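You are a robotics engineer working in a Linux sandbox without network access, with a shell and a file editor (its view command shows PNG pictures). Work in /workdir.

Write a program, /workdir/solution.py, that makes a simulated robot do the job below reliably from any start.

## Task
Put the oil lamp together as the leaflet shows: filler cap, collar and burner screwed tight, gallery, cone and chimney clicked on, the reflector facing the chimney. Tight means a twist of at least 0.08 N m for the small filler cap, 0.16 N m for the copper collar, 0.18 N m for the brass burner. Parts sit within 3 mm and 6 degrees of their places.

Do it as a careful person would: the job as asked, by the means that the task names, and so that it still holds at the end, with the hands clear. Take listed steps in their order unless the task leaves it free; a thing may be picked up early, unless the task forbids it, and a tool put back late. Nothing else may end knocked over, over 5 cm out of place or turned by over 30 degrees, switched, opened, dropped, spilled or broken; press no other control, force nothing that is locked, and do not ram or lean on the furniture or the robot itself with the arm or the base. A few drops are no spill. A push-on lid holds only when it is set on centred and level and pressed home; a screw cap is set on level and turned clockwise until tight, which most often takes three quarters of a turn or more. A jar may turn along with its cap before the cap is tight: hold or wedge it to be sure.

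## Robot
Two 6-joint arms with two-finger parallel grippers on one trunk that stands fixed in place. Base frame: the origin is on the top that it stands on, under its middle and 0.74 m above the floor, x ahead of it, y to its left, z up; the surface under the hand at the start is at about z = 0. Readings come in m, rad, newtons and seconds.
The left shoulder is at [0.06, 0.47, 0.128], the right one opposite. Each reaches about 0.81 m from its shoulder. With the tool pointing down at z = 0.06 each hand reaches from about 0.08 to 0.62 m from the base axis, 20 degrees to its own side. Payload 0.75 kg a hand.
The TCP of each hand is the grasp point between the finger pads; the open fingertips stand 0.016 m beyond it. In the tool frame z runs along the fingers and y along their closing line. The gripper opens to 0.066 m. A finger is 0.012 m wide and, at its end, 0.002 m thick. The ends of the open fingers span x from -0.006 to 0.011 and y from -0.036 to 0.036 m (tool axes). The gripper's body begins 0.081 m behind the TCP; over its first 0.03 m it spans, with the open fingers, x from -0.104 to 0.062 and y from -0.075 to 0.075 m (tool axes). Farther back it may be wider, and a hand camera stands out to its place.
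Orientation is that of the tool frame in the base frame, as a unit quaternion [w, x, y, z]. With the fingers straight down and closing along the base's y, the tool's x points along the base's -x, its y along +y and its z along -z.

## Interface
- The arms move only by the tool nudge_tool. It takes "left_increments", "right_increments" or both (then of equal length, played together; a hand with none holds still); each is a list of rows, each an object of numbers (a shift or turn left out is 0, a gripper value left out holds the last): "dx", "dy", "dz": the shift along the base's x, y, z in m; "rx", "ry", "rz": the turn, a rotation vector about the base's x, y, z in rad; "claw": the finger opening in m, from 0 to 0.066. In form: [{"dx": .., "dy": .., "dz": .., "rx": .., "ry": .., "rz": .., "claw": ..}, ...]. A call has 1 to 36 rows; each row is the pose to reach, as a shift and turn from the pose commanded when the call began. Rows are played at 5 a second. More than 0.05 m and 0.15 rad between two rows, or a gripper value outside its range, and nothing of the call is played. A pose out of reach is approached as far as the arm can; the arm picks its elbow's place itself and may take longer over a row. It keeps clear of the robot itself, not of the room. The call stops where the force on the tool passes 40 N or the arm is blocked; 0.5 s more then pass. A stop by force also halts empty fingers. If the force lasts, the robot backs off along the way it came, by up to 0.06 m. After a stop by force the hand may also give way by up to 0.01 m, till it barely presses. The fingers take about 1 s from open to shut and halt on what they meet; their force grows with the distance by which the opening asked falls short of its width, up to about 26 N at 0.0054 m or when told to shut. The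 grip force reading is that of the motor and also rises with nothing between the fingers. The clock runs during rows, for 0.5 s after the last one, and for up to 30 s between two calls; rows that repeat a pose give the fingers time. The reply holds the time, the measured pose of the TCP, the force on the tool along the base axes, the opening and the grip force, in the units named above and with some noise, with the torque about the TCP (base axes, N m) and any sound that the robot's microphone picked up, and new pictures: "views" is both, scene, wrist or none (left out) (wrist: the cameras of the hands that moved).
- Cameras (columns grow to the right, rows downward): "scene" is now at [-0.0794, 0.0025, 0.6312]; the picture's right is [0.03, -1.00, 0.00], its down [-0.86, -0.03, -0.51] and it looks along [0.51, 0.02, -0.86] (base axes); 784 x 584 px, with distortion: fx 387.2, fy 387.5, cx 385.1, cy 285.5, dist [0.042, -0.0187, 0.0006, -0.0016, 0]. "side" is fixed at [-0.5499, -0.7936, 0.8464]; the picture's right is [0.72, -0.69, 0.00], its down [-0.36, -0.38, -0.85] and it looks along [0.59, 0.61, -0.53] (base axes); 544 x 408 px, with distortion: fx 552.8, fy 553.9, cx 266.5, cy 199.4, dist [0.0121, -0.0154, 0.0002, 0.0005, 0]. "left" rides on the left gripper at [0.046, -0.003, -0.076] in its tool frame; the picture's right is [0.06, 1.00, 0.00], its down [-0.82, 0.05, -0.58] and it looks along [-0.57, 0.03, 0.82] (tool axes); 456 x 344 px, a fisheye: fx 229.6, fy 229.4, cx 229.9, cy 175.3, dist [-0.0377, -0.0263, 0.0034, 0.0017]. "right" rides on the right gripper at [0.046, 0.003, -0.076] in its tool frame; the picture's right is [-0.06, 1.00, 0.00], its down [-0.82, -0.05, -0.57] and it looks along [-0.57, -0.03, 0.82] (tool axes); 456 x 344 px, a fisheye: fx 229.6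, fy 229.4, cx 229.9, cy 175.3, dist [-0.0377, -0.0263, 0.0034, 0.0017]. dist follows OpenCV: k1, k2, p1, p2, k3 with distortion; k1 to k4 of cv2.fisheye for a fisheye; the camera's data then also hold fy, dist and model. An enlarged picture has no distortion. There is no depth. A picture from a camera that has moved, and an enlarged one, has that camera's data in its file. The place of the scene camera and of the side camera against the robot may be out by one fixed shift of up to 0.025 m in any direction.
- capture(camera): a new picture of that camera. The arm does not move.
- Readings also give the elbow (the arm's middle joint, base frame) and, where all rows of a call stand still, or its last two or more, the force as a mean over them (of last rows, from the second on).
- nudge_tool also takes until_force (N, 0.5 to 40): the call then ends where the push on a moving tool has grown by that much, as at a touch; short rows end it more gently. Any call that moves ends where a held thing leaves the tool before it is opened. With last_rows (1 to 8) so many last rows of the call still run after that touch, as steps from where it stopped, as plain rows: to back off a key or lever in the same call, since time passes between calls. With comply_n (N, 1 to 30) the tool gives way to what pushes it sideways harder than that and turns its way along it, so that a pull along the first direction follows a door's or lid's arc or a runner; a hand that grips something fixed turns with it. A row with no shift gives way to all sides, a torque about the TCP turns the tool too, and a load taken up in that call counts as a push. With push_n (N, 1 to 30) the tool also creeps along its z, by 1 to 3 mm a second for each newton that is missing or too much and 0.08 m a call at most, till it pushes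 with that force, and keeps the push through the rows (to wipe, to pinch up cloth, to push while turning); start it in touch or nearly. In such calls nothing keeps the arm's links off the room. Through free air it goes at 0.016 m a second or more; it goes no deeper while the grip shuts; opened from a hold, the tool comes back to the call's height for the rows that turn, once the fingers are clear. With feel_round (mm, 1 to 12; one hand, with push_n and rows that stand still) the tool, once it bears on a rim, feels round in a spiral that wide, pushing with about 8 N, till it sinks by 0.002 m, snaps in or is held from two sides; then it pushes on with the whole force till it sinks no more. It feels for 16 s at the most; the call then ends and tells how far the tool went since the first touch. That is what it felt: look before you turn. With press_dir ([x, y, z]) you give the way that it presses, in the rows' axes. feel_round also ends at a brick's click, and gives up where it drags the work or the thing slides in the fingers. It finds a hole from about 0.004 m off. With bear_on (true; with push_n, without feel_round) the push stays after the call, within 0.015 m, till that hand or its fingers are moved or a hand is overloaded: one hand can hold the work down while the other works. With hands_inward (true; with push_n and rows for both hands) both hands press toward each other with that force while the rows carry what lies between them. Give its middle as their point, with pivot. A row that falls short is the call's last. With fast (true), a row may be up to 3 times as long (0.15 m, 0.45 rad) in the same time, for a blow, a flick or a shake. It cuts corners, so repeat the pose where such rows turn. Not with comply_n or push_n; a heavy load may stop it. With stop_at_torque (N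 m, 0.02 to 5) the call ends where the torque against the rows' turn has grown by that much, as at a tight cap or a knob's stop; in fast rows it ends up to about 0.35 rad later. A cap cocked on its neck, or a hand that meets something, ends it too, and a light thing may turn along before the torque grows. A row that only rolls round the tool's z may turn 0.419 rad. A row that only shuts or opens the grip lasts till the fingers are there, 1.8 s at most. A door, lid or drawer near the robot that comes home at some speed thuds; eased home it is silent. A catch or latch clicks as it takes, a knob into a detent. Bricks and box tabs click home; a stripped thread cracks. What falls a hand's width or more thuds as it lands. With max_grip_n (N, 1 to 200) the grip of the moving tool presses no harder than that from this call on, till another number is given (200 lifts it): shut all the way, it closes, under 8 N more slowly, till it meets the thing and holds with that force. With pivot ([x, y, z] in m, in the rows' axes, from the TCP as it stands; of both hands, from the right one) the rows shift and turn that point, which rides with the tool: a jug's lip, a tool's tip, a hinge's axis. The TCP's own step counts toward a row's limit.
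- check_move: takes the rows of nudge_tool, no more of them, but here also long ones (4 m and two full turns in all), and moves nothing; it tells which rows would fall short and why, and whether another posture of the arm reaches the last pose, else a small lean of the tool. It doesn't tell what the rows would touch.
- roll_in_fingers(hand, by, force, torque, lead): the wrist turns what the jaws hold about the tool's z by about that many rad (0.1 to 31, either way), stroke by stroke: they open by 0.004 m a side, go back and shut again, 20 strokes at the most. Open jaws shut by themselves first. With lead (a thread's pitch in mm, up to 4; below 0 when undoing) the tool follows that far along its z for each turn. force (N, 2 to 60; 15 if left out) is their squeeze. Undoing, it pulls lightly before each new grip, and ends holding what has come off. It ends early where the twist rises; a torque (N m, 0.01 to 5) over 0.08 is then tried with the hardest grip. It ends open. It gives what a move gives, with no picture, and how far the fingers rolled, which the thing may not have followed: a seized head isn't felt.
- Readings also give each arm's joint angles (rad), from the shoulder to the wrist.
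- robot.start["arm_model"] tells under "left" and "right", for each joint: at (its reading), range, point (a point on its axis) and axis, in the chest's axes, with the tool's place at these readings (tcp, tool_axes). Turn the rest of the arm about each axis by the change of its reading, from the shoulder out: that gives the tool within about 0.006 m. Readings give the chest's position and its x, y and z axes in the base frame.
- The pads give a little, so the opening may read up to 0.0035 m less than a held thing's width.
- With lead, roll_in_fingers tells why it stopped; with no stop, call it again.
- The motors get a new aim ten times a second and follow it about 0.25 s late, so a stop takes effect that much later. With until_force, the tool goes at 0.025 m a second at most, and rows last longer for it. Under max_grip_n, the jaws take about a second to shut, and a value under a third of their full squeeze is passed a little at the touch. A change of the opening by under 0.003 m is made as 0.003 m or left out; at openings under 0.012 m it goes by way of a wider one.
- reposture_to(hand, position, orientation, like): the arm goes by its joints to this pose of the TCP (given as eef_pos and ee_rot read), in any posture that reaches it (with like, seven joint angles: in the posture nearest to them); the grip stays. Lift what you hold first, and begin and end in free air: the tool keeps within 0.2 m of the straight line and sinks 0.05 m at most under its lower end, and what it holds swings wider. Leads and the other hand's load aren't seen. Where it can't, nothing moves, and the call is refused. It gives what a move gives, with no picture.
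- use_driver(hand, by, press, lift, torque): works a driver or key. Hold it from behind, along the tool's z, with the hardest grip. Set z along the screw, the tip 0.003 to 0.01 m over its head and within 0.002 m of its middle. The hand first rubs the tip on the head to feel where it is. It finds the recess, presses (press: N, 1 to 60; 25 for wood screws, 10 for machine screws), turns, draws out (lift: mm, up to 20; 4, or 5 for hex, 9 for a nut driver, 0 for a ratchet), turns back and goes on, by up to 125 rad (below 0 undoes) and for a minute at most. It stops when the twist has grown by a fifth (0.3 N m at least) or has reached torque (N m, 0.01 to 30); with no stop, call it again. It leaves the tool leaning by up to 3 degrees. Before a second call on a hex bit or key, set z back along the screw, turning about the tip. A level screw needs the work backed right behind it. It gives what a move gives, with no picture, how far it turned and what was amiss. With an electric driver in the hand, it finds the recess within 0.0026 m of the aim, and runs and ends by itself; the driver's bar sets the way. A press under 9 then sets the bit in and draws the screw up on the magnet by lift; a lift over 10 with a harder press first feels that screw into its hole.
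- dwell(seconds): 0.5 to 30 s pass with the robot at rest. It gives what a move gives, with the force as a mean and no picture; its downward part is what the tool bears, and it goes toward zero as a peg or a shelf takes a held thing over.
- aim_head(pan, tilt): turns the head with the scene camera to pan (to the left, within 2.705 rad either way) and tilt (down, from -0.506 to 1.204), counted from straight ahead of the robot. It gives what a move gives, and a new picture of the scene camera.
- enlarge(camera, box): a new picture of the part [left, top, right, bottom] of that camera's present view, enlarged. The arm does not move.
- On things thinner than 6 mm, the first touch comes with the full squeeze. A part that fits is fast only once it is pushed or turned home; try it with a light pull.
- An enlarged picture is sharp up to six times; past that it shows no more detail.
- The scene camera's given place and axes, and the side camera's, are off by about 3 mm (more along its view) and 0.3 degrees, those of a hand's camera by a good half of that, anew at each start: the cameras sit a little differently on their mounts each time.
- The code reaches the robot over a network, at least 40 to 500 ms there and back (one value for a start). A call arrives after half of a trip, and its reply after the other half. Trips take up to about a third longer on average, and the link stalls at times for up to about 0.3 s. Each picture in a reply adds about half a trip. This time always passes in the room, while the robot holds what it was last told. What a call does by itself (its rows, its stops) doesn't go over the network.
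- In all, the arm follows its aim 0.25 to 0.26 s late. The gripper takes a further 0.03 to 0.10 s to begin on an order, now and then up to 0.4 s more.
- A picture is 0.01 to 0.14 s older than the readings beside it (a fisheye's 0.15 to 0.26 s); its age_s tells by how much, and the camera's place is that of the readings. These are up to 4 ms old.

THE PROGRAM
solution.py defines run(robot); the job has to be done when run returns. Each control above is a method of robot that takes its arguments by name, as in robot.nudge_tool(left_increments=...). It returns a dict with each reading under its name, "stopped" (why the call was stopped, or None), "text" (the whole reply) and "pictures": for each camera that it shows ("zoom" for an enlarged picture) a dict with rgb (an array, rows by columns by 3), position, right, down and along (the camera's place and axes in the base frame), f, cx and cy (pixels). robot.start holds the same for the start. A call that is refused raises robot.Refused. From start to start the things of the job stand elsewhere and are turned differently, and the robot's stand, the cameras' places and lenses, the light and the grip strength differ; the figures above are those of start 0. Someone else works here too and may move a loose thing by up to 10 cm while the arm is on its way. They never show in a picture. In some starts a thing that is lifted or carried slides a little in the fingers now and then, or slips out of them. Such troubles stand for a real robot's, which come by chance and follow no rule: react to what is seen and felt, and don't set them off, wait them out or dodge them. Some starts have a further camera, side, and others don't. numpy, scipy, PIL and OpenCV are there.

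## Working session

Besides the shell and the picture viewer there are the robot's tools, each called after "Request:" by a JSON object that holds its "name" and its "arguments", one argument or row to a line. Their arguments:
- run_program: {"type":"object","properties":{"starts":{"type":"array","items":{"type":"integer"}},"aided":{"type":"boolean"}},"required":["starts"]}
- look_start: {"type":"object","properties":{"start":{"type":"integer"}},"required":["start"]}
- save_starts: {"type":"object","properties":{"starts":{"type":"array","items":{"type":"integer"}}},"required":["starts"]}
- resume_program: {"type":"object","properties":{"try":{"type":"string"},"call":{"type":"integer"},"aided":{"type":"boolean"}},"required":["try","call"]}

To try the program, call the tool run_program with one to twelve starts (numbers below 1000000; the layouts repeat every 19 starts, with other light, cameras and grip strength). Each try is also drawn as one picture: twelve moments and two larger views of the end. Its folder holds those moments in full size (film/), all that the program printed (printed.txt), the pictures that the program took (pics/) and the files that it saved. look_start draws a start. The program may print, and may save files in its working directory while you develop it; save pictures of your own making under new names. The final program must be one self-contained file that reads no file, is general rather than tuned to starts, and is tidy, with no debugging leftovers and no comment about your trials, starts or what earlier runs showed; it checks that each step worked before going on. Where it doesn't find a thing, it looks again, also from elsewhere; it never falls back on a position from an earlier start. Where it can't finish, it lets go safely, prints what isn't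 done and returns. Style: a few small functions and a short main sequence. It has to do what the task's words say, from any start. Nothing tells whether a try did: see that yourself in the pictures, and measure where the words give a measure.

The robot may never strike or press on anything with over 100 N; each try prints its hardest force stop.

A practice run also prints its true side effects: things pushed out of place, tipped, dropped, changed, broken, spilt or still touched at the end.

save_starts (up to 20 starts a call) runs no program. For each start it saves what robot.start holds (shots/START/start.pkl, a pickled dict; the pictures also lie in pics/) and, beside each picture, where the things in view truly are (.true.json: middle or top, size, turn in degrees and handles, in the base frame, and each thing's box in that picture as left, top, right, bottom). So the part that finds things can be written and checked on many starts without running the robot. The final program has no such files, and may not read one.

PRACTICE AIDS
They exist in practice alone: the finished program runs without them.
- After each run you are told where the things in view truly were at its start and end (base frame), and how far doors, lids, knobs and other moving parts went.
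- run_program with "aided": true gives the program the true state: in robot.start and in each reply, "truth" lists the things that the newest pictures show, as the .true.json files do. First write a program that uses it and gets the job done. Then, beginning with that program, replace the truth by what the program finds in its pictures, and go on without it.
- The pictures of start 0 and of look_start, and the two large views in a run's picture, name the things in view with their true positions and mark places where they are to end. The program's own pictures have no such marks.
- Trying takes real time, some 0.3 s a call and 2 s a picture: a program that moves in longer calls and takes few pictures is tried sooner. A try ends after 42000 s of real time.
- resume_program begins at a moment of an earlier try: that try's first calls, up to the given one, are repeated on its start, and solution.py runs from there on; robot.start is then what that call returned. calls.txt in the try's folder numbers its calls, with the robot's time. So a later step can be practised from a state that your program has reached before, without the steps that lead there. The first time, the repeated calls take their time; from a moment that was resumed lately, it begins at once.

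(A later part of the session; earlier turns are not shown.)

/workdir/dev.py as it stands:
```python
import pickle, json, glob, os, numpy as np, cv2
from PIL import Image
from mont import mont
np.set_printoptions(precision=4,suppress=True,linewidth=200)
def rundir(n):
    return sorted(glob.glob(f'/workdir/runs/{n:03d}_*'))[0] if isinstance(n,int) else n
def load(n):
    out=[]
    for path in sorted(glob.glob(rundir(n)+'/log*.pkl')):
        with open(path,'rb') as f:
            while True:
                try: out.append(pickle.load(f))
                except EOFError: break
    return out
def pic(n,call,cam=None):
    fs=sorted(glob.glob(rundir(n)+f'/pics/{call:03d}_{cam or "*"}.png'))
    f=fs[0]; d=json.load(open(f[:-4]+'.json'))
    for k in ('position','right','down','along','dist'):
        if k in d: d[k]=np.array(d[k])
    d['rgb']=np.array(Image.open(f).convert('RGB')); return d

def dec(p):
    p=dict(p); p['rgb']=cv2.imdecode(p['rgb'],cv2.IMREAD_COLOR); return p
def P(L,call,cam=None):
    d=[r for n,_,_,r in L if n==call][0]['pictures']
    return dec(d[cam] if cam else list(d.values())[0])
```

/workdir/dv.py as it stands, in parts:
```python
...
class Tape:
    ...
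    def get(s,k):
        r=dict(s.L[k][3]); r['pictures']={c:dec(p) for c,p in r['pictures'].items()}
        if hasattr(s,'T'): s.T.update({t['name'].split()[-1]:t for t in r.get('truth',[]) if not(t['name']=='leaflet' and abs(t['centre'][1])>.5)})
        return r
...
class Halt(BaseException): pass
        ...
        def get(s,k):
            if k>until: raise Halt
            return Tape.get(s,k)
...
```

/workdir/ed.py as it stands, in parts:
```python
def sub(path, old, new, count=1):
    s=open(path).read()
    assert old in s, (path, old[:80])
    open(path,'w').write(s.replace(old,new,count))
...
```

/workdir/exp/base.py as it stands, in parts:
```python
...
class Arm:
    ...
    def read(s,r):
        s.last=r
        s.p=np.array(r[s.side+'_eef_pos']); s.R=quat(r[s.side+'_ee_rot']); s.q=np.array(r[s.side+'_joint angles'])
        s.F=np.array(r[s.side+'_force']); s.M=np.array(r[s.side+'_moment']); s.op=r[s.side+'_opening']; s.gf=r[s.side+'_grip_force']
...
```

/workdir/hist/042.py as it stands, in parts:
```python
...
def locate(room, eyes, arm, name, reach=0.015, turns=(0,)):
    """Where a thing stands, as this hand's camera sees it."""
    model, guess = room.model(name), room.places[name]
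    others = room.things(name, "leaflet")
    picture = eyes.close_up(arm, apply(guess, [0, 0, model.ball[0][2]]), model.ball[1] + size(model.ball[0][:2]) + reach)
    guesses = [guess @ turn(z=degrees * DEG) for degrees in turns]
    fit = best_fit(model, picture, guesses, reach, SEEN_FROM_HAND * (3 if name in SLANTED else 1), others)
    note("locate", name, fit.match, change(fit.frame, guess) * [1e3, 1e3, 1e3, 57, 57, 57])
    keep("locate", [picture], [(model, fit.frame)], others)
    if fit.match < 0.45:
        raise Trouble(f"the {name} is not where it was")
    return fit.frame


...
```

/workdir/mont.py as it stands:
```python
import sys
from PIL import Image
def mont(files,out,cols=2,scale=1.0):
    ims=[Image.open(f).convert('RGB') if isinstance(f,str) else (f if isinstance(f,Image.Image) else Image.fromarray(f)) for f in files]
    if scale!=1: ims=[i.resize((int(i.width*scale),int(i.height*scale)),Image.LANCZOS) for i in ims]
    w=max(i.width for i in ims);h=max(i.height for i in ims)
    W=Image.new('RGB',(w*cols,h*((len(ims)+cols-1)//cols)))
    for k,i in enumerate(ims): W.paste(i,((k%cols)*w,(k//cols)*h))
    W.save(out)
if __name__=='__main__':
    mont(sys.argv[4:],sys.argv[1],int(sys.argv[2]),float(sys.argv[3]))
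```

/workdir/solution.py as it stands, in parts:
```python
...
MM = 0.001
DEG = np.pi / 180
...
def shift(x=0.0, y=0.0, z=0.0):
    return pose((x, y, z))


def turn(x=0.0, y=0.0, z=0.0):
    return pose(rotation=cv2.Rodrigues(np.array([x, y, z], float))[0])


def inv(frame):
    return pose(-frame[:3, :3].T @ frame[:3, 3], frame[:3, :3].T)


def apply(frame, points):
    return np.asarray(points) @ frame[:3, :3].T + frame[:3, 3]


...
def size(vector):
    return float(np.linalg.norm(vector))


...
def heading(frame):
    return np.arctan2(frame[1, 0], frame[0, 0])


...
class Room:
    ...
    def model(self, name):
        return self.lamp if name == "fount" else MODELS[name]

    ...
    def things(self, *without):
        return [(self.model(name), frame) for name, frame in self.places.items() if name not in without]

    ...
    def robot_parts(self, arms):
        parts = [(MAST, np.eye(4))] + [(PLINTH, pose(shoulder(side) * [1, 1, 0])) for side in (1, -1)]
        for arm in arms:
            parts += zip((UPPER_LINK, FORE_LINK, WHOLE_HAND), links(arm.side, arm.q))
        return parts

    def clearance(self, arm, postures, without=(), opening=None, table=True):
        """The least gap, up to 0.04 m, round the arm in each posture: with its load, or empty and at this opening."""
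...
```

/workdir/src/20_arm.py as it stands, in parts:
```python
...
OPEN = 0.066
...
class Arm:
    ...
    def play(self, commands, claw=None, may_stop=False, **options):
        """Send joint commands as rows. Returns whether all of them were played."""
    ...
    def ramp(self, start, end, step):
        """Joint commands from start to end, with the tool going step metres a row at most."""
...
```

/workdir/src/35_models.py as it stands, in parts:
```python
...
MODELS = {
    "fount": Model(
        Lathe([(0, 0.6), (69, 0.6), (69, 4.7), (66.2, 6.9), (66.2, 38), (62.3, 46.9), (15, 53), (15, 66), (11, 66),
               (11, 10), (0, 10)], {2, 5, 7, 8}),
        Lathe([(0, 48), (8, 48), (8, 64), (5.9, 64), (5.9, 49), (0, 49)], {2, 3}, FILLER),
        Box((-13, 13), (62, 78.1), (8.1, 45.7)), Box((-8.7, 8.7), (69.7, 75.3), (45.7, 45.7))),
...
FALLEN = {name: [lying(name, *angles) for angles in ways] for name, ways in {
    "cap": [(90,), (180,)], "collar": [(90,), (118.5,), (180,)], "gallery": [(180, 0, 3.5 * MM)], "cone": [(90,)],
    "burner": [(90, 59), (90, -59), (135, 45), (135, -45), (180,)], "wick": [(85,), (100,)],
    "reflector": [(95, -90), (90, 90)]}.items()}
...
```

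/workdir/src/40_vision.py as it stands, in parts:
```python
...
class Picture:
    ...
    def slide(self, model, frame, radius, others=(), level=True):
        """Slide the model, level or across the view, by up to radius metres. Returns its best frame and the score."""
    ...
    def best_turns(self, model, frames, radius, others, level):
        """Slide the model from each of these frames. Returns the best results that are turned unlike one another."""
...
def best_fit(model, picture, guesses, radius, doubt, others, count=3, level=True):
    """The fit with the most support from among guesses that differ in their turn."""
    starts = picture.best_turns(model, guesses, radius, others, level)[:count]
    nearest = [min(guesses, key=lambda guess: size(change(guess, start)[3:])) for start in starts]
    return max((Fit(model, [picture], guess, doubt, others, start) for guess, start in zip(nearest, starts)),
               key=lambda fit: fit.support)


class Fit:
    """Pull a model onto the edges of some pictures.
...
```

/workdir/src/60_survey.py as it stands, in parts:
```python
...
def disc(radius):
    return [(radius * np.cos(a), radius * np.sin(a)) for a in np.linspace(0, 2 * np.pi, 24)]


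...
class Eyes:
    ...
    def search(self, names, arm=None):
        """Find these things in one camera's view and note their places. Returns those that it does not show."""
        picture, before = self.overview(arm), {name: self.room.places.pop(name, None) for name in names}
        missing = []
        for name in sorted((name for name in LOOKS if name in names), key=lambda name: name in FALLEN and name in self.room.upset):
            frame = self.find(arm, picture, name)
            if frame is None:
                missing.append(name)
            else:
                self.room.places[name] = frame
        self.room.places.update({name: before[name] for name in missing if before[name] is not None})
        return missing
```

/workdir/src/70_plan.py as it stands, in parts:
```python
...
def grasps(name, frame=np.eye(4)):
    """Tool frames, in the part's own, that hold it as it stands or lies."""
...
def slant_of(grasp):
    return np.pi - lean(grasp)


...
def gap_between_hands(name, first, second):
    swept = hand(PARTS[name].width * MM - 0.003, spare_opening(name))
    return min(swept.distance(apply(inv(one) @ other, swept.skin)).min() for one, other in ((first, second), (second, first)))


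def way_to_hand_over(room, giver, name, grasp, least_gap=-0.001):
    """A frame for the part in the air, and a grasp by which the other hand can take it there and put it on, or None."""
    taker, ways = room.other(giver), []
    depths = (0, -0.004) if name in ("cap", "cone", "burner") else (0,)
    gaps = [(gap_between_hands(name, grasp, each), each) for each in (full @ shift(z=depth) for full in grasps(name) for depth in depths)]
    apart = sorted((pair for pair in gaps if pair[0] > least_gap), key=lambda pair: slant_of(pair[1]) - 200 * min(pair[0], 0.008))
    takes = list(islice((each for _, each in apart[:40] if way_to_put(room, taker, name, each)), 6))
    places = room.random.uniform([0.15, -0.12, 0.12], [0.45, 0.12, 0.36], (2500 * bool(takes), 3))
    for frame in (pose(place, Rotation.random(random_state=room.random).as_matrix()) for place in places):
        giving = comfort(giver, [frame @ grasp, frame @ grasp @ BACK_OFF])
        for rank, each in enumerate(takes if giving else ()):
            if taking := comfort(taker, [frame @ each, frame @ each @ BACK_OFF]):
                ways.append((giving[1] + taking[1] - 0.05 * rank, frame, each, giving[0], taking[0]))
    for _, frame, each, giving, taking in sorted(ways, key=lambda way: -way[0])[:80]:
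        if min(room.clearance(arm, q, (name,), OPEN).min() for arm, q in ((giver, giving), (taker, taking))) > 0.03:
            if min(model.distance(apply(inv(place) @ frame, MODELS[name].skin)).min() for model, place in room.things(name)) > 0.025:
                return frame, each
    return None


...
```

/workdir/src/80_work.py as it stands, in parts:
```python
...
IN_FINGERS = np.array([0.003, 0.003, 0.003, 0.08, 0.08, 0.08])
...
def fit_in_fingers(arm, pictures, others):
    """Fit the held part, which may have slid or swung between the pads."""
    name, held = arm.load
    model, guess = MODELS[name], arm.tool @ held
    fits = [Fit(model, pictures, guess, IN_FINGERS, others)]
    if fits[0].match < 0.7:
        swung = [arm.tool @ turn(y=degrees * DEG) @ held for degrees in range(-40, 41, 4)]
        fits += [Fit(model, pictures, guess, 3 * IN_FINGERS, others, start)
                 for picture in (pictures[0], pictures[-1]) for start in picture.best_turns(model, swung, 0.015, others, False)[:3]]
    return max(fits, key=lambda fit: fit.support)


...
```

```bash
cd /workdir && cat ins.sh; sh ins.sh 059 208 chimney | cut -c1-150 | head -70
```

```text
# usage: ins.sh run start part   (compact insertion history)
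sed -n "/PICK $3/,/CKPT $3/p" runs/$1_start$2/notes.txt | awk '/ part /{s=$0; sub(/.*on lamp/,"",s); last=$1" m"$3" "s; if(f){print "      ->",last; f=0}} / lower /{if(!f && $3<105){print "before",last}; l=$0; if($3<105) f=1} /FEEL/{print $1,"FEEL"} /TROUBLE|snap|press slant/{print substr($0,1,100)}' | tr -s ' '
before #702 m0.5148 [ -0.79 1.64 108.49] 0.7587
 -> #708 m0.5794 [ 0.22 -0.05 105.07] 1.7064
before #735 m0.5465 [ -3.33 0.15 105.93] 1.6655
 -> #741 m0.5807 [ -3.16 -0.03 105.55] 1.9431
before #755 m0.5607 [ 0.09 0.43 109.76] 0.3001
 -> #762 m0.5531 [ -0.57 0.07 104.98] 0.3709
before #809 m0.6978 [ -0.63 -0.82 110.08] 0.0787
 -> #816 m0.6308 [ -0.77 -0.58 104.18] 0.4092
before #829 m0.6643 [ -0.08 -0.19 109.83] 0.2013
 -> #836 m0.6323 [ -0.44 0.04 104.32] 0.6873
before #856 m0.692 [ -0.48 0.02 110.11] 0.4331
 -> #863 m0.6383 [ -0.37 0.06 104.08] 0.359
before #902 m0.6264 [ 0.14 -1.04 108.46] 0.325
 -> #908 m0.6166 [ 1.08 -2.49 105.62] 1.1304
before #929 m0.6307 [ 0.55 -0.84 108.83] 0.0552
 -> #936 m0.6139 [ -0.56 0.38 105.35] 0.4274
before #960 m0.6314 [ 0.09 0.44 109.36] 0.3787
 -> #967 m0.5337 [ 0.91 -2.44 104.31] 0.9768
before #1009 m0.6143 [ -1.44 2.09 111.55] 1.2799
 -> #1016 m0.5977 [ 0.31 -1.81 104.19] 0.6297
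before #1043 m0.6087 [ -0.85 0.77 110.67] 0.67
 -> #1050 m0.5447 [-0.5 0.81 97.41] 1.0513
#1055 press slant 0.0
#1064 !! {'heard': 'snap'}
```

```bash
cd /workdir && grep -v "settle\|  seen" runs/059_start206/notes.txt | sed -n '/^#60[0-9]/,/CKPT cone/p' | cut -c1-170 | tail -22; cat > t32.py <<'EOF'
from dv import *
L=load('runs/059_start206')
for n,name,kw,r in L:
    if r.get('heard') or n==617: print(n,name,r.get('heard'),'|',r.get('stopped'),r.get('right_opening'),r.get('right_force'))
EOF
python t32.py; python mont.py m.png 3 0.8 runs/059_start153/k497_locate.jpg runs/059_start153/k507_locate.jpg runs/059_start153/k509_locate.jpg
```

```text
#600   lamp right 0.7997 [-0.55 -0.64 -0.32 -0.21  0.4   0.32]
#600   part 0.8961 moved [-0.04 -0.02  0.21  0.08  0.16 -0.  ] on lamp [ -0.36  -0.09 105.98] 0.0731
#601    lower 93.5 [ 0.24 -0.75 96.57] [0.7 0.1 6.8]
#602   lamp left 0.7889 [-0.17 -0.29  0.11 -0.06 -0.04 -0.03]
#603   lamp right 0.8077 [-0.28 -0.25 -0.69 -0.19  0.44  0.26]
#603   part 0.8639 moved [ 0.06 -0.01 -0.27 -0.02 -0.12  0.  ] on lamp [ 0.27 -0.42 96.73] 0.03
#608 press slant 0.0
#610 locate cone 0.94 [ 0.24 -0.32  0.79  0.25  0.27 -0.01]
#614 locate cone 0.9688 [ 0.15  0.02  0.35 -0.03 -0.03 -0.01]
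#616 touch p [189.66 -37.19 142.45] F [ 0.1 -1.4  3.8] M [ 0.08 -0.04  0.  ] op 0.0162 q6 -0.030
#617 !! {'stopped': 'stopped in row 1 (right hand): the held thing left the tool; the commanded pose is now the measured one', '
#617 TROUBLE cone the right hand was stopped: stopped in row 1 (right hand): the held thing left the tool; the commanded pose is now the measured one
#627 missing []
#628 in place cone 1.0 [-0.91  0.08  1.69  0.   -0.17  0.1 ]
#632 missing []
#633 in place cone 1.0 [-0.93  0.07  1.72 -0.01 -0.15  0.09]
#633 CKPT cone
566 nudge_tool snap | None 0.0301 [0.1, 0.1, 21.5]
617 nudge_tool snap | stopped in row 1 (right hand): the held thing left the tool; the commanded pose is now the measured one 0.0158 [2.1, -1.9, 3.3]
766 nudge_tool snap | None 0.0522 [-0.3, 0.3, 21.6]
```

View /workdir/m.png

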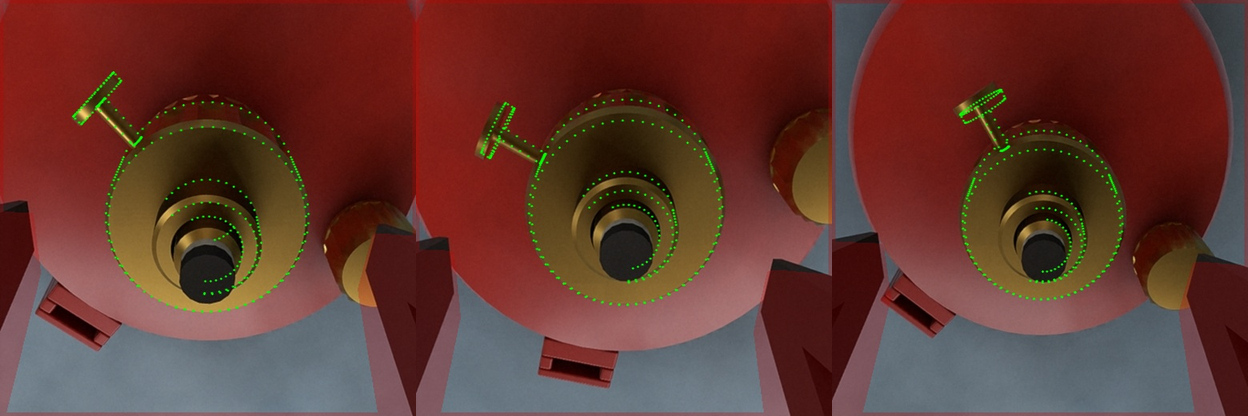

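```bash
cd /workdir && grep "seen cap\|missing\|PICK cap\|MOVE" runs/059_start207/notes.txt | head -24 | cut -c1-150; cat src/30_shapes.py src/35_models.py
```

```text
#14   seen cap 0.1458 True [ -32.36 -624.48    1.96] 0.0011 0.0018 [-24]
#15   seen cap 0.9375 True [518.64 253.   -11.45] 0.0036 0.0263 [52]
#15 missing []
#58   seen cap 0.0938 True [ -29.71 -653.28   -0.  ] 0.001 0.0016 [-29]
#59   seen cap 0.1 False [-182.94 -579.47    0.  ] -0.0007 0.001 [-30]
#60   seen cap 0.069 False [-152.78 -602.55    0.  ] 0.0001 0.0002 [-29]
#60 missing ['cap']
#85   seen cap 0.1042 True [ -29.57 -653.03   -0.  ] 0.0006 0.0012 [-28]
#86   seen cap 0.0674 False [-174.45 -586.89    0.  ] 0.0002 0.0003 [-30]
#87   seen cap 0.0361 False [-151.28 -604.      0.  ] -0.0001 0.0004 [-30]
#87 missing ['cap']
#99   seen cap 0.2319 True [ -11.82 -658.71   12.5 ] -58.2302 90.0071 [-29, -12, -31]
#100   seen cap 0.1644 False [-161.04 -595.84   12.5 ] 140.9219 89.9998 [-27, -17, -31]
#101   seen cap 0.1053 False [-142.48 -610.28   12.5 ] -28.6532 90.0008 [-32, -22, -42]
#101 missing ['cap']
#103   seen cap 0.2131 True [ -30.59 -653.07   12.5 ] 28.3065 89.9949 [-28, -11, -36]
#104   seen cap 0.1447 False [-170.87 -591.33   12.5 ] 141.4611 89.9996 [-24, -19, -42]
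#105   seen cap 0.0833 False [-142.66 -610.33   12.5 ] -28.8582 90.0002 [-31, -23, -41]
#111   seen cap 0.77 True [513.22 233.84  -1.72] 0.0277 0.5808 [37, 4, -2]
#113 PICK cap left 0.0
#232 missing []
#349 missing []
#412 missing []
#529 missing []


# ---------------------------------------------------------------- shapes (sizes in mm)

class Lathe:
    """A body of revolution. Its outline runs up the outside; sharp lists the corners that show as lines."""
    CELL, BORDER = 0.25 * MM, 0.03

    def __init__(self, outline, sharp=(), at=np.eye(4)):
        self.outline, self.sharp, self.frame = np.array(outline, float) * MM, sharp, at
        self.low = np.array([0, self.outline[:, 1].min() - self.BORDER])
        self.high = self.outline.max(0) + self.BORDER

    @cached_property
    def field(self):
        solid = np.zeros(((self.high - self.low) / self.CELL + 2).astype(int)[::-1], np.uint8)
        cv2.fillPoly(solid, [np.round((self.outline - self.low) / self.CELL).astype(np.int32)], 1)
        return (cv2.distanceTransform(1 - solid, cv2.DIST_L2, 5) - cv2.distanceTransform(solid, cv2.DIST_L2, 5)
                + solid) * self.CELL

    def distance(self, points):
        r, z = np.hypot(points[..., 0], points[..., 1]), points[..., 2]
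        near_r, near_z = np.minimum(r, self.high[0]), np.clip(z, self.low[1], self.high[1])
        cell = self.field[((near_z - self.low[1]) / self.CELL + 0.5).astype(int), (near_r / self.CELL + 0.5).astype(int)]
        return cell + np.hypot(r - near_r, z - near_z)

    def edges(self, eye):
        """Points on the lines and outlines that face the eye, their tangents, and which of them show."""
        steps = np.diff(self.outline, axis=0)
        lengths = np.linalg.norm(steps, axis=1)
        normals = np.stack([steps[:, 1], -steps[:, 0]], 1) / lengths[:, None]
        found = []
        for i, (r, z) in enumerate(self.outline[1:-1], 1):
            angles = np.linspace(0, 2 * np.pi, 120 if r > 0.045 else 64 if r > 0.0145 else 40, endpoint=False)
            c, s = np.cos(angles), np.sin(angles)
            a, b = (n[0] * (eye[0] * c + eye[1] * s - r) + n[1] * (eye[2] - z) > 0 for n in normals[i - 1:i + 1])
            shows = a | b if i in self.sharp else a != b
            found.append((np.stack([r * c, r * s, z + 0 * c], 1), np.stack([-s, c, 0 * c], 1), shows))
        for start, step, length, normal in zip(self.outline, steps, lengths, normals):
            if step[1] > 1.5 * MM:
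                count = 2 if length < 0.0055 else 5 if length < 0.0165 else 10
                r, z = (start + np.linspace(0, 1, 2 * count + 1)[1::2, None] * step).T
                cosine = (start[0] - normal[1] * (eye[2] - start[1]) / normal[0]) / (np.hypot(*eye[:2]) + 1e-9)
                for way in (1, -1):
                    angle = np.arctan2(eye[1], eye[0]) + way * np.arccos(np.clip(cosine, -1, 1))
                    c, s = np.cos(angle), np.sin(angle)
                    tangent = np.tile([step[0] * c, step[0] * s, step[1]] / length, (count, 1))
                    found.append((np.stack([r * c, r * s, z], 1), tangent, np.full(count, abs(cosine) < 1)))
        return [np.concatenate(column) for column in zip(*found)]

    def skin(self):
        angles = np.linspace(0, 2 * np.pi, 12, endpoint=False)
        return np.array([(r * np.cos(a), r * np.sin(a), z) for r, z in self.outline if r > 0 for a in angles])


class Box:
    """A block. One of no height is only a drawn rectangle."""

    def __init__(self, xs, ys, zs, at=np.eye(4)):
        low, high = np.array([xs, ys, zs], float).T * MM
        self.frame, self.half = at @ pose((low + high) / 2), (high - low) / 2

    def distance(self, points):
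        outside = np.abs(points) - self.half
        deepest = np.maximum(np.maximum(outside[..., 0], outside[..., 1]), outside[..., 2])
        return sizes(np.maximum(outside, 0)) + np.minimum(deepest, 0)

    def edges(self, eye):
        points, tangents = [], []
        for axis in np.flatnonzero(self.half):
            count = 3 if self.half[axis] < 0.0035 else 6 if self.half[axis] < 0.025 else 20
            for corner in product((-1.0, 1.0), repeat=2):
                signs = np.insert(np.tile(corner, (count, 1)), axis, np.linspace(-1, 1, 2 * count + 1)[1::2], 1)
                if self.half[2] > 0 or signs[0, 2] > 0:
                    points.append(signs * self.half)
                    tangents.append(np.tile(np.eye(3)[axis], (count, 1)))
        points = np.concatenate(points)
        return points, np.concatenate(tangents), np.ones(len(points), bool)

    def skin(self):
        return np.array(list(product(*(np.linspace(-h, h, 2 + int(h / 0.008)) for h in self.half))))


class Finger:
    """A wedge in the tool's frame that widens and thickens away from its tip."""
    TIP, frame = 0.016, np.eye(4)

    def __init__(self, way, opening, widest):
        self.way, self.inner, self.outer = way, opening / 2, widest / 2 + 0.002

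    def section(self, z):
        """Half of its width, and the place of its outer face."""
        back = np.clip((self.TIP - z) / 0.061, 0, 1)
        return 0.006 + 0.025 * back, self.outer + 0.028 * back

    def distance(self, points):
        x, y, z = np.abs(points[..., 0]), self.way * points[..., 1], points[..., 2]
        half, outer = self.section(z)
        return np.max([x - half, self.inner - y, y - outer, z - self.TIP, -0.07 - z], 0)

    def skin(self):
        heights = np.array([16, 9, 0, -10, -21, -33, -45, -58, -70]) * MM
        return np.array([(share * half, self.way * y, z) for z, half, outer in zip(heights, *self.section(heights))
                         for share in (-1, -0.5, 0, 0.5, 1) for y in (self.inner, outer)])


class Model:
    """Shapes that move as one, each with its frame."""

    def __init__(self, *shapes):
        self.pieces = [(shape.frame, shape) for shape in shapes]

    def joined(self, other, frame):
        both = Model()
        both.pieces = self.pieces + [(frame @ inner, shape) for inner, shape in other.pieces]
        return both

    @cached_property
    def skin(self):
        return np.concatenate([apply(frame, shape.skin()) for frame, shape in self.pieces])

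    @cached_property
    def ball(self):
        middle = (self.skin.min(0) + self.skin.max(0)) / 2
        return middle, np.linalg.norm(self.skin - middle, axis=1).max()

    def distance(self, points, within=0.04):
        """How far points in the model's frame lie from it; farther off than within, it may tell too little."""
        middle, radius = self.ball
        result = sizes(points - middle) - radius
        near = result < within
        if near.any():
            points = points[near]
            result[near] = np.min([shape.distance(apply(inv(frame), points)) for frame, shape in self.pieces], 0)
        return result

    def edges(self, eye):
        found = []
        for frame, shape in self.pieces:
            points, tangents, shows = shape.edges(apply(inv(frame), eye))
            found.append((apply(frame, points), tangents @ frame[:3, :3].T, shows))
        return [np.concatenate(column) for column in zip(*found)]


# ---------------------------------------------------------------- the things

FILLER = shift(-0.0504, -0.0141)
MODELS = {
    "fount": Model(
        Lathe([(0, 0.6), (69, 0.6), (69, 4.7), (66.2, 6.9), (66.2, 38), (62.3, 46.9), (15, 53), (15, 66), (11, 66),
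               (11, 10), (0, 10)], {2, 5, 7, 8}),
        Lathe([(0, 48), (8, 48), (8, 64), (5.9, 64), (5.9, 49), (0, 49)], {2, 3}, FILLER),
        Box((-13, 13), (62, 78.1), (8.1, 45.7)), Box((-8.7, 8.7), (69.7, 75.3), (45.7, 45.7))),
    "cap": Model(Lathe([(0, 13), (8.4, 13), (8.4, 0), (12.2, 0), (12.5, 1.2), (12.5, 19), (11.1, 20.4), (0, 20.4)], {2, 3, 6})),
    "collar": Model(Lathe([(8.5, 20), (8.5, 11.2), (15.5, 11.2), (15.5, 0), (19.7, 0), (20, 1.4), (20, 12.3), (19.1, 13.3),
                           (13, 13.3), (13, 25.2), (12.2, 26), (8.5, 26), (8.5, 20)], {1, 3, 4, 7, 8, 10, 11})),
    "wick": Model(Lathe([(0, 0), (5, 0), (5, 52), (6.6, 52), (7.9, 54), (7.9, 67), (11, 67), (11, 69), (6.5, 69),
                         (6.5, 94), (5, 95.5), (5, 101), (0, 101)], {3, 7, 8, 11})),
    "burner": Model(
        Lathe([(7.15, 20), (7.15, 14.6), (13.4, 14.6), (13.4, 0), (16.6, 0), (21.9, 5.7), (21.9, 23), (21.2, 24), (10.9, 24),
               (10.9, 33), (10, 34), (7.15, 34), (7.15, 20)], {1, 3, 4, 5, 7, 8, 10, 11}),
        Lathe([(0, 22), (1.2, 22), (1.2, 32.2), (5.9, 32.2), (5.9, 34.2), (0, 34.2)], {3, 4},
              shift(z=0.016) @ turn(y=np.pi / 2))),
    "gallery": Model(Lathe([(11.5, 1), (11.5, 0), (28, 0), (28, 2.5), (29.5, 9.5), (26.9, 9.5), (26.9, 2.5), (11.5, 2.5),
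                            (11.5, 1)], {1, 2, 4, 5, 7})),
    "cone": Model(Lathe([(0, 0), (16, 0), (16, 19.5), (14.4, 25), (10.3, 29), (7, 31), (6.4, 31), (6.4, 1), (0, 1)],
                        {6})),
    "chimney": Model(Lathe([(0, 0), (24.6, 0), (25, 8), (25.5, 16), (28.2, 24), (31.1, 32), (34.3, 40), (36, 48),
                            (36.9, 56), (35.8, 66), (33.1, 78), (28.3, 92), (23.5, 108), (20.1, 128), (19.8, 150),
                            (17.5, 150), (17.5, 140), (0, 140)], {1, 14, 15})),
    "reflector": Model(
        Box((-7.9, 7.9), (-1.8, 1.8), (0, 110)),
        Lathe([(0, 1.1), (18, 2.2), (35, 5.2), (49.9, 9.5), (49.9, 10.3), (0, 3)], {3, 4},
              shift(z=0.1345) @ turn(x=np.pi / 2))),
    "holder": Model(Box((-77.5, 77.5), (-36, 36), (0, 5)), Box((-60.3, -32), (-14, 14), (5, 45)),
                    Box((10.6, 45.2), (-13.4, 13.4), (5, 31))),
    "leaflet": Model(Box((-212, 212), (0, 304), (-3, 0), turn(x=60 * DEG)), Box((-212, 212), (0, 190), (0, 3)),
                     Box((-212, 212), (120, 190), (0, 200))),
}
STEM = Model(Box((-6, 6), (-1, 1), (5, 75)))
IN_HOLDER = {"wick": shift(-0.0462, 0, 0.005), "reflector": shift(0.0279, 0, 0.005) @ turn(x=1.7 * DEG)}


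def lying(name, tip, spin=0, prongs=0.0):
    """The frame of a part that is spun about its axis, tipped over and laid on the table, its middle over the origin."""
    model, turned = MODELS[name], turn(y=tip * DEG) @ turn(z=spin * DEG)
    middle = apply(turned, [0, 0, model.ball[0][2]])
    return shift(-middle[0], -middle[1], prongs - apply(turned, model.skin)[:, 2].min()) @ turned


FALLEN = {name: [lying(name, *angles) for angles in ways] for name, ways in {
    "cap": [(90,), (180,)], "collar": [(90,), (118.5,), (180,)], "gallery": [(180, 0, 3.5 * MM)], "cone": [(90,)],
    "burner": [(90, 59), (90, -59), (135, 45), (135, -45), (180,)], "wick": [(85,), (100,)],
    "reflector": [(95, -90), (90, 90)]}.items()}

MAST = Model(Lathe([(0, 0), (56, 0), (56, 30), (50, 60), (42, 120), (0, 120)]),
             Lathe([(0, 0), (32, 0), (32, 450), (0, 450)], at=shift(z=0.1) @ turn(y=-17.5 * DEG)))
PLINTH = Model(Lathe([(0, 0), (110, 0), (110, 20), (80, 80), (60, 80), (60, 160), (0, 160)]),
               Box((-220, 0), (-55, 55), (0, 75)))
UPPER_LINK = Model(Box((-65, 30), (-45, 45), (-20, 330)))
FORE_LINK = Model(Box((-32, 32), (-40, 40), (-30, 325)))
PALM = Model(Box((-30, 30), (-76, 76), (-95, -70)), Box((36, 60), (-12, 12), (-88, -64)),
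             Box((-110, -30), (-32, 32), (-135, -88)), Box((-32, 25), (-36, 36), (-200, -95)))
WHOLE_HAND = PALM.joined(Model(Box((-31, 31), (-64, 64), (-70, 16))), np.eye(4))


def fingers(opening, widest=None):
    """Both fingers, with all that they sweep from this opening to the widest."""
    return Model(*(Finger(way, opening, widest or opening) for way in (1, -1)))


def hand(opening, widest=None):
    return PALM.joined(fingers(opening, widest), np.eye(4))
```

```bash
cd /workdir && cat src/40_vision.py
```

```text
# ---------------------------------------------------------------- fitting shapes to pictures

def camera_frame(data):
    return pose(data["position"], np.stack([data["right"], data["down"], data["along"]], 1))


def project(data, frame, points):
    x, y, z = np.moveaxis(apply(inv(frame), points), -1, 0)
    k = data.get("dist")
    if data.get("model") == "fisheye":
        r = np.hypot(x, y) + 1e-12
        t = np.minimum(np.arctan2(r, z), 1.3)
        scale = t * (1 + k[0] * t ** 2 + k[1] * t ** 4 + k[2] * t ** 6 + k[3] * t ** 8) / r
    else:
        z = np.maximum(z, 0.005)
        r2 = np.minimum((x * x + y * y) / z ** 2, 2.0)
        scale = (1 if k is None else 1 + k[0] * r2 + k[1] * r2 ** 2) / z
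    return np.stack([data["cx"] + data["f"] * x * scale, data["cy"] + data.get("fy", data["f"]) * y * scale], -1)


class Picture:
    """A picture, the true frame of its camera, and convex bodies in front of everything else."""

    def __init__(self, data, frame, in_front=()):
        self.data, self.frame = data, frame
        self.image = cv2.GaussianBlur(data["rgb"].astype(np.float32), (0, 0), 0.8)
        self.free = np.zeros(self.image.shape[:2], np.uint8)
        self.free[4:-4, 4:-4] = cv2.erode((self.image.max(2) > 3).astype(np.uint8), np.ones((7, 7)))[4:-4, 4:-4]
        for corners in in_front:
            outline = cv2.convexHull(np.clip(self.project(corners), -3e3, 3e3).astype(np.int32))
            cv2.fillConvexPoly(self.free, outline, 0)
            cv2.polylines(self.free, [outline], True, 0, 5)

    @property
    def eye(self):
        return self.frame[:3, 3]

    def project(self, points):
        return project(self.data, self.frame, points)

    def shows(self, pixels):
        x, y = np.clip(np.round(pixels).astype(int), 0, np.array(self.free.shape[::-1]) - 1).T
        return self.free[y, x] > 0

    def pixel_size(self, point):
        return 1e-4 / size(self.project(point + 1e-4 * self.frame[:3, 0]) - self.project(point))

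    def lines(self, model, frame, others=()):
        """The model's edge points in view, in its own frame, with their tangents."""
        eye = apply(inv(frame), self.eye)
        points, tangents, shows = model.edges(eye)
        shows &= self.shows(self.project(apply(frame, points)))
        points, tangents = points[shows], tangents[shows]
        way = (eye - points) / np.linalg.norm(eye - points, axis=1)[:, None]
        rays = points[:, None] + way[:, None] * np.geomspace(0.7 * MM, max(0.07, 1.5 * model.ball[1]), 40)[:, None]
        clear = model.distance(rays, 0).min(1, initial=1) > -0.2 * MM
        rays = points[:, None] + way[:, None] * np.arange(0.002, min(size(eye), 0.25), 0.003)[:, None]
        for other, place in others:
            clear &= other.distance(apply(inv(place) @ frame, rays), 2 * MM).min(1, initial=1) > 1 * MM
        return points[clear], tangents[clear]

    def pixels_and_normals(self, points, tangents):
        pixels = self.project(points)
        along = self.project(points + 1e-4 * tangents) - pixels
        return pixels, along[:, ::-1] * [-1, 1] / (np.linalg.norm(along, axis=1)[:, None] + 1e-12)

    def nearest_edges(self, pixels, normals, reach):
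        """How far along each normal the best edge lies, and its contrast."""
        steps = np.arange(-reach - 2, reach + 3)
        beside = np.array([-1.5, 0, 1.5])[:, None, None] * (normals[:, ::-1] * [-1, 1])[:, None, None]
        spots = (pixels[:, None, None] + steps[:, None] * normals[:, None, None] + beside).astype(np.float32)
        colours = cv2.remap(self.image, spots.reshape(-1, len(steps), 2), None, cv2.INTER_LINEAR,
                            borderMode=cv2.BORDER_REPLICATE).reshape(len(pixels), 3, -1, 3).mean(1)
        slope = np.linalg.norm(colours[:, 2:] - colours[:, :-2], axis=2)
        before, here, after = slope[:, :-2], slope[:, 1:-1], slope[:, 2:]
        contrast = np.where((here >= before) & (here > after), here / (colours[:, 2:-2].mean(2) + 30), 0)
        best = np.arange(len(pixels)), (np.sqrt(contrast) * np.exp(-1.4 * (steps[2:-2] / reach) ** 2)).argmax(1)
        peak = 0.5 * (before - after)[best] / np.minimum((before - 2 * here + after)[best], -1e-6)
        return steps[2:-2][best[1]] + np.clip(peak, -0.5, 0.5), contrast[best]

    @cached_property
    def edge_maps(self):
        """Edge strength for each of twelve directions of the normal."""
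        smooth = cv2.GaussianBlur(self.image, (0, 0), 1.0)
        scale = 8 * 0.04 * (smooth.mean(2, keepdims=True) + 30)
        gx, gy = cv2.Sobel(smooth, -1, 1, 0) / scale, cv2.Sobel(smooth, -1, 0, 1) / scale
        xx, xy, yy = (gx * gx).sum(2), (gx * gy).sum(2), (gy * gy).sum(2)
        slopes = [np.sqrt(np.abs(xx * np.cos(a) ** 2 + xy * np.sin(2 * a) + yy * np.sin(a) ** 2))
                  for a in np.arange(12) * np.pi / 12]
        strengths = [np.tanh(np.maximum(slopes[k] - 0.7 * slopes[k - 6], 0)) * self.free for k in range(12)]
        return [cv2.GaussianBlur(strength.astype(np.float32), (0, 0), 1.5) for strength in strengths]

    def slide(self, model, frame, radius, others=(), level=True):
        """Slide the model, level or across the view, by up to radius metres. Returns its best frame and the score."""
        points, tangents = self.lines(model, frame, others)
        if len(points) < 15:
            return frame, 0.0
        middle = apply(frame, points.mean(0))
        reach = int(min(radius / self.pixel_size(middle), 150)) + 1
        pixels, normals = self.pixels_and_normals(apply(frame, points), tangents @ frame[:3, :3].T)
        maps = [np.pad(edge_map, reach) for edge_map in self.edge_maps]
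        bins = np.round(np.arctan2(normals[:, 1], normals[:, 0]) / np.pi * 12).astype(int) % 12
        score = sum(maps[k][y:y + 2 * reach + 1, x:x + 2 * reach + 1]
                    for k, (x, y) in zip(bins, np.round(pixels).astype(int))) - 0.2 * len(points)
        offset = np.array(np.unravel_index(score.argmax(), score.shape))[::-1] - reach
        ways = np.eye(3)[:2] if level else np.linalg.svd([middle - self.eye])[2][1:]
        slopes = (self.project(middle + 1e-4 * ways) - self.project(middle)).T / 1e-4
        return pose(np.linalg.solve(slopes, offset) @ ways) @ frame, float(score.max())

    def best_turns(self, model, frames, radius, others, level):
        """Slide the model from each of these frames. Returns the best results that are turned unlike one another."""
        found = []
        for frame, _ in sorted((self.slide(model, frame, radius, others, level) for frame in frames), key=lambda tried: -tried[1]):
            if all(size(change(frame, better)[3:]) > (0.4 if level else 0.05) for better in found):
                found.append(frame)
        return found


def best_fit(model, picture, guesses, radius, doubt, others, count=3, level=True):
    """The fit with the most support from among guesses that differ in their turn."""
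    starts = picture.best_turns(model, guesses, radius, others, level)[:count]
    nearest = [min(guesses, key=lambda guess: size(change(guess, start)[3:])) for start in starts]
    return max((Fit(model, [picture], guess, doubt, others, start) for guess, start in zip(nearest, starts)),
               key=lambda fit: fit.support)


class Fit:
    """Pull a model onto the edges of some pictures.

    doubt holds how far (m) and how much (rad) it may be from the guess, along and about the base axes.
    """

    def __init__(self, model, pictures, guess, doubt, others=(), start=None, reaches=(14, 11, 8, 6, 4, 3, 3)):
        self.frame = guess if start is None else start
        prior = np.diag(1 / np.asarray(doubt) ** 2)
        for reach in reaches:
            self.information, pull, matches = np.zeros((6, 6)), np.zeros(6), [np.zeros(0, bool)]
            for picture in pictures:
                points, tangents = picture.lines(model, self.frame, others)
                if len(points):
                    slopes, offsets, contrast = self.measure(picture, points, tangents, reach)
                    spread = max(0.5, reach / 4)
                    weights = np.clip((contrast - 0.03) / 0.1, 0, 1) / (spread ** 2 + offsets ** 2) / 3
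                    self.information += slopes.T @ (slopes * weights[:, None])
                    pull += slopes.T @ (weights * offsets)
                    matches.append((np.abs(offsets) < 1.2) & (contrast > 0.04))
            pull -= prior @ change(self.frame, guess)
            self.frame = changed(self.frame, np.linalg.solve(self.information + prior, pull))
        matches = np.concatenate(matches)
        self.match = matches.sum() / max(len(matches), 40)
        self.support = matches.sum() - 0.4 * len(matches)

    def measure(self, picture, points, tangents, reach):
        points = apply(self.frame, points)
        pixels, normals = picture.pixels_and_normals(points, tangents @ self.frame[:3, :3].T)
        moves = np.stack([((picture.project(points + 1e-4 * axis) - pixels) * normals).sum(1) / 1e-4
                          for axis in np.eye(3)], 1)
        slopes = np.hstack([moves, np.cross(points - self.frame[:3, 3], moves)])
        return slopes, *picture.nearest_edges(pixels, normals, reach)
```

```bash
cd /workdir && cat > head.txt <<'EOF'
"""Puts the oil lamp together in the leaflet's order.

Things are found by colour and measured by fitting models of their shapes to the edges in the pictures. Views of the
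fount calibrate the arms and cameras. One hand sets each part on while the other watches; the part is then screwed
till the torque stops the wrist, or pressed till it clicks, and looked at once more. The main sequence is run, at the end.
"""
EOF
cat > fin.py <<'EOF'
"""builds the final solution.py: the sources without the debugging calls"""
import ast,glob
src=''.join(open(f).read() for f in sorted(glob.glob('src/*.py')))
lines=src.split('\n')
def dbg(n): return isinstance(n,ast.Expr) and isinstance(n.value,ast.Call) and getattr(n.value.func,'id','') in('note','keep','show','tr')
nodes=[n for n in ast.walk(ast.parse(src)) if dbg(n) or isinstance(n,ast.If) and not n.orelse and all(map(dbg,n.body))]
for n in sorted(nodes,key=lambda n:(-n.lineno,-n.col_offset)):
    k=n.lineno-1
    if lines[k] is None: continue
    before=lines[k][:n.col_offset].rstrip().rstrip(';')
    lines[k]=before or None
    for j in range(k+1,n.end_lineno): lines[j]=None
out=open('head.txt').read()+'\n'.join(l for l in lines if l is not None)
tree=ast.parse(out); open('solution.py','w').write(out)
used={n.id for n in ast.walk(tree) if isinstance(n,ast.Name) and isinstance(n.ctx,ast.Load)}|{n.attr for n in ast.walk(tree) if isinstance(n,ast.Attribute) and isinstance(n.ctx,ast.Load)}
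defs={n.name for n in ast.walk(tree) if isinstance(n,(ast.FunctionDef,ast.ClassDef))}|{n.id for n in ast.walk(tree) if isinstance(n,ast.Name) and isinstance(n.ctx,ast.Store)}|{a.asname or a.name for n in ast.walk(tree) if isinstance(n,(ast.Import,ast.ImportFrom)) for a in n.names}|{n.attr for n in ast.walk(tree) if isinstance(n,ast.Attribute) and isinstance(n.ctx,ast.Store)}
print('unused',defs-used,'debug',used&{'note','keep','show','tr','open'})
for f in ast.walk(tree):
    if isinstance(f,ast.FunctionDef):
        loads={n.id for n in ast.walk(f) if isinstance(n,ast.Name) and isinstance(n.ctx,ast.Load)}
        idle=({a.arg for a in f.args.args}|{n.id for n in ast.walk(f) if isinstance(n,ast.Name) and isinstance(n.ctx,ast.Store)})-loads-{'_','self'}
        if idle: print('idle',f.name,idle)
L=out.split('\n'); print(len(L),'lines; over 120:',sum(len(l)>120 for l in L),'over 130:',[k+1 for k,l in enumerate(L) if len(l)>130])
EOF
python fin.py; awk 'length>126{print FILENAME":"FNR": "$0}' solution.py
```

```text
unused {'__init__', '_', 'run'} debug set()
idle edges {'eye'}
1861 lines; over 120: 38 over 130: [247, 626, 847, 968, 1008, 1270, 1281, 1329, 1341, 1353, 1359, 1489]
solution.py:247:             self.play(self.ramp(self.command, end - run_up, 0.008) + [end - k * run_up for k in (1, 0.8, 0.6, 0.45, 0.3, 0.15, 0, 0)])
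solution.py:452:     "cap": Model(Lathe([(0, 13), (8.4, 13), (8.4, 0), (12.2, 0), (12.5, 1.2), (12.5, 19), (11.1, 20.4), (0, 20.4)], {2, 3, 6})),
solution.py:626:         for frame, _ in sorted((self.slide(model, frame, radius, others, level) for frame in frames), key=lambda tried: -tried[1]):
solution.py:847: TURNS = {"fount": range(0, 360, 5), "burner": range(0, 360, 6), **dict.fromkeys(("holder", "chimney", "wick", "reflector"), BOTH_WAYS)}
solution.py:968:         in_robot = any(body.distance(apply(inv(frame) @ fit.frame, model.skin)).min() < -0.02 for body, frame in room.robot_parts([]))
solution.py:1008:         for name in sorted((name for name in LOOKS if name in names), key=lambda name: name in FALLEN and name in self.room.upset):
solution.py:1270:     gaps = [(gap_between_hands(name, grasp, each), each) for each in (full @ shift(z=depth) for full in grasps(name) for depth in depths)]
solution.py:1271:     apart = sorted((pair for pair in gaps if pair[0] > least_gap), key=lambda pair: slant_of(pair[1]) - 200 * min(pair[0], 0.008))
solution.py:1281:             if min(model.distance(apply(inv(place) @ frame, MODELS[name].skin)).min() for model, place in room.things(name)) > 0.025:
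solution.py:1329:     for azimuth, tilt, roll, distance, aside in room.random.uniform([-1.7, 0.3, -3, 0.25, 0.2], [1.7, 1.5, 3, 0.42, 0.8], (900 * count, 5)):
solution.py:1341:     best = max(combinations(found, count), key=lambda views: sum(view[0] for view in views) + 4 * abs(np.sin(views[0][1] - views[-1][1])))
solution.py:1353:     foot = np.array([(x * MM, y * MM, z) for x, y in disc(70) + disc(45) + disc(15) + [(-13, 79), (13, 79)] for z in (0.005, 0.03)])
solution.py:1359:             way = [standing(*(here[:2, 3] + k * ([x, y] - here[:2, 3])), heading(here) - k * swing) for k in np.linspace(0.1, 1, 10)]
solution.py:1366:             cost = (size([x, y] - here[:2, 3]) + 10 * max(reach - 0.52, 0) + 8 * max(0.035 - low[-1], 0) + 6 * max(0.15 - air, 0)
solution.py:1392:     fit = best_fit(model, picture, [guess @ turn(z=degrees * DEG) for degrees in turns], reach, doubt, others, level=not in_air)
solution.py:1489:                  for picture in (pictures[0], pictures[-1]) for start in picture.best_turns(model, swung, 0.015, others, False)[:3]]
```

```bash
cd /workdir && cat > e1.py <<'EOF'
from ed import *
sub('src/20_arm.py','''            self.play(self.ramp(self.command, end - run_up, 0.008) + [end - k * run_up for k in (1, 0.8, 0.6, 0.45, 0.3, 0.15, 0, 0)])
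''','''            closing_in = [end - k * run_up for k in (1, 0.8, 0.6, 0.45, 0.3, 0.15, 0, 0)]
            self.play(self.ramp(self.command, closing_in[0], 0.008) + closing_in)
''')
sub('src/35_models.py','''(12.5, 19), (11.1, 20.4), (0, 20.4)], {2, 3, 6})),''','''(12.5, 19), (11.1, 20.4), (0, 20.4)],
                       {2, 3, 6})),''')
sub('src/40_vision.py','''        found = []
        for frame, _ in sorted((self.slide(model, frame, radius, others, level) for frame in frames), key=lambda tried: -tried[1]):
''','''        tried, found = [self.slide(model, frame, radius, others, level) for frame in frames], []
        for frame, _ in sorted(tried, key=lambda result: -result[1]):
''')
sub('src/60_survey.py','''"burner": range(0, 360, 6), **dict''','''"burner": range(0, 360, 6),
         **dict''')
sub('src/60_survey.py','''        in_robot = any(body.distance(apply(inv(frame) @ fit.frame, model.skin)).min() < -0.02 for body, frame in room.robot_parts([]))
''','''        in_robot = any(body.distance(apply(inv(frame) @ fit.frame, model.skin)).min() < -0.02
                       for body, frame in room.robot_parts([]))
''')
sub('src/60_survey.py','''        missing = []
        for name in sorted((name for name in LOOKS if name in names), key=lambda name: name in FALLEN and name in self.room.upset):
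''','''        wanted, missing = [name for name in LOOKS if name in names], []
        for name in sorted(wanted, key=lambda name: name in FALLEN and name in self.room.upset):
''')
sub('src/70_plan.py','''    gaps = [(gap_between_hands(name, grasp, each), each) for each in (full @ shift(z=depth) for full in grasps(name) for depth in depths)]
    apart = sorted((pair for pair in gaps if pair[0] > least_gap), key=lambda pair: slant_of(pair[1]) - 200 * min(pair[0], 0.008))
''','''    possible = [full @ shift(z=depth) for full in grasps(name) for depth in depths]
    apart = [(gap, each) for each in possible if (gap := gap_between_hands(name, grasp, each)) > least_gap]
    apart.sort(key=lambda pair: slant_of(pair[1]) - 200 * min(pair[0], 0.008))
''')
sub('src/70_plan.py','''        if min(room.clearance(arm, q, (name,), OPEN).min() for arm, q in ((giver, giving), (taker, taking))) > 0.03:
            if min(model.distance(apply(inv(place) @ frame, MODELS[name].skin)).min() for model, place in room.things(name)) > 0.025:
                return frame, each
''','''        skin = apply(frame, MODELS[name].skin)
        if (min(room.clearance(arm, q, (name,), OPEN).min() for arm, q in ((giver, giving), (taker, taking))) > 0.03
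                and min(model.distance(apply(inv(place), skin)).min() for model, place in room.things(name)) > 0.025):
            return frame, each
''')
sub('src/70_plan.py','''    for azimuth, tilt, roll, distance, aside in room.random.uniform([-1.7, 0.3, -3, 0.25, 0.2], [1.7, 1.5, 3, 0.42, 0.8], (900 * count, 5)):
''','''    stances = room.random.uniform([-1.7, 0.3, -3, 0.25, 0.2], [1.7, 1.5, 3, 0.42, 0.8], (900 * count, 5))
    for azimuth, tilt, roll, distance, aside in stances:
''')
sub('src/70_plan.py','''    best = max(combinations(found, count), key=lambda views''','''    best = max(combinations(found, count),
               key=lambda views''')
sub('src/70_plan.py','''    foot = np.array([(x * MM, y * MM, z) for x, y in disc(70) + disc(45) + disc(15) + [(-13, 79), (13, 79)] for z in (0.005, 0.03)])
''','''    footprint = disc(70) + disc(45) + disc(15) + [(-13, 79), (13, 79)]
    foot = np.array([(x * MM, y * MM, z) for x, y in footprint for z in (0.005, 0.03)])
''')
sub('src/70_plan.py','''heading(here) - k * swing) for k in np.linspace(0.1, 1, 10)]''','''heading(here) - k * swing)
                   for k in np.linspace(0.1, 1, 10)]''')
sub('src/70_plan.py','''            cost = (size([x, y] - here[:2, 3]) + 10 * max(reach - 0.52, 0) + 8 * max(0.035 - low[-1], 0) + 6 * max(0.15 - air, 0)
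                    + 12 * max(0.11 - cap_air, 0) + 0.12''','''            cost = (size([x, y] - here[:2, 3]) + 10 * max(reach - 0.52, 0) + 8 * max(0.035 - low[-1], 0)
                    + 6 * max(0.15 - air, 0) + 12 * max(0.11 - cap_air, 0)
                    + 0.12''')
sub('src/80_work.py','''    fit = best_fit(model, picture, [guess @ turn(z=degrees * DEG) for degrees in turns], reach, doubt, others, level=not in_air)
''','''    guesses = [guess @ turn(z=degrees * DEG) for degrees in turns]
    fit = best_fit(model, picture, guesses, reach, doubt, others, level=not in_air)
''')
sub('src/80_work.py','''        fits += [Fit(model, pictures, guess, 3 * IN_FINGERS, others, start)
                 for picture in (pictures[0], pictures[-1]) for start in picture.best_turns(model, swung, 0.015, others, False)[:3]]
''','''        fits += [Fit(model, pictures, guess, 3 * IN_FINGERS, others, start) for picture in (pictures[0], pictures[-1])
                 for start in picture.best_turns(model, swung, 0.015, others, False)[:3]]
''')
EOF
python e1.py && python fin.py && cp solution.py hist/060.py && OMP_NUM_THREADS=1 timeout 400 python t24.py 0 4 | cut -c1-200; python - <<'EOF'
import difflib,glob
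a=''.join(open(f).read() for f in sorted(glob.glob('/workdir/src/*.py'))).split('\n'); b=open('/workdir/solution.py').read().split('\n')
print([l[:70] for l in difflib.unified_diff(a,b,lineterm='',n=0) if l.startswith('+')])
EOF
```

```text
unused {'__init__', 'run', '_'} debug set()
idle edges {'eye'}
1873 lines; over 120: 21 over 130: []
0 [ 0.25 -0.08]->[ 0.26 -0.01] 0.006 gap 40 cap:l0 col:l0 wic:l25 bur:l0 gal:r0 con:l0 chi:r65 ref:l42
1 [0.16 0.09]->[0.18 0.04] 0.006 gap 38 cap:l0 col:l0 wic:l25 bur:l0 gal:l0 con:r0 chi:r80 ref:l42
2 [0.22 0.08]->[0.2  0.03] 0.006 gap 40 cap:r0 col:l0 wic:l25 bur:r0 gal:r0 con:r0 chi:r65 ref:l42
3 [ 0.23 -0.03]->[ 0.2  -0.03] 0.006 gap 40 cap:l0 col:l0 wic:l25 bur:r0 gal:r0 con:r0 chi:r110(4) ref:l42
['+++ ', '+"""Puts the oil lamp together in the leaflet\'s order.', '+', '+Things are found by colour and measured by fitting models of their sh', '+fount calibrate the arms and cameras. One hand sets each part on whil', '+till the torque stops the wrist, or pressed till it clicks, and looke', '+"""', '+    arm.advance(shift(z=-0.003) @ tool)', '+            arm.press(newtons)']
```

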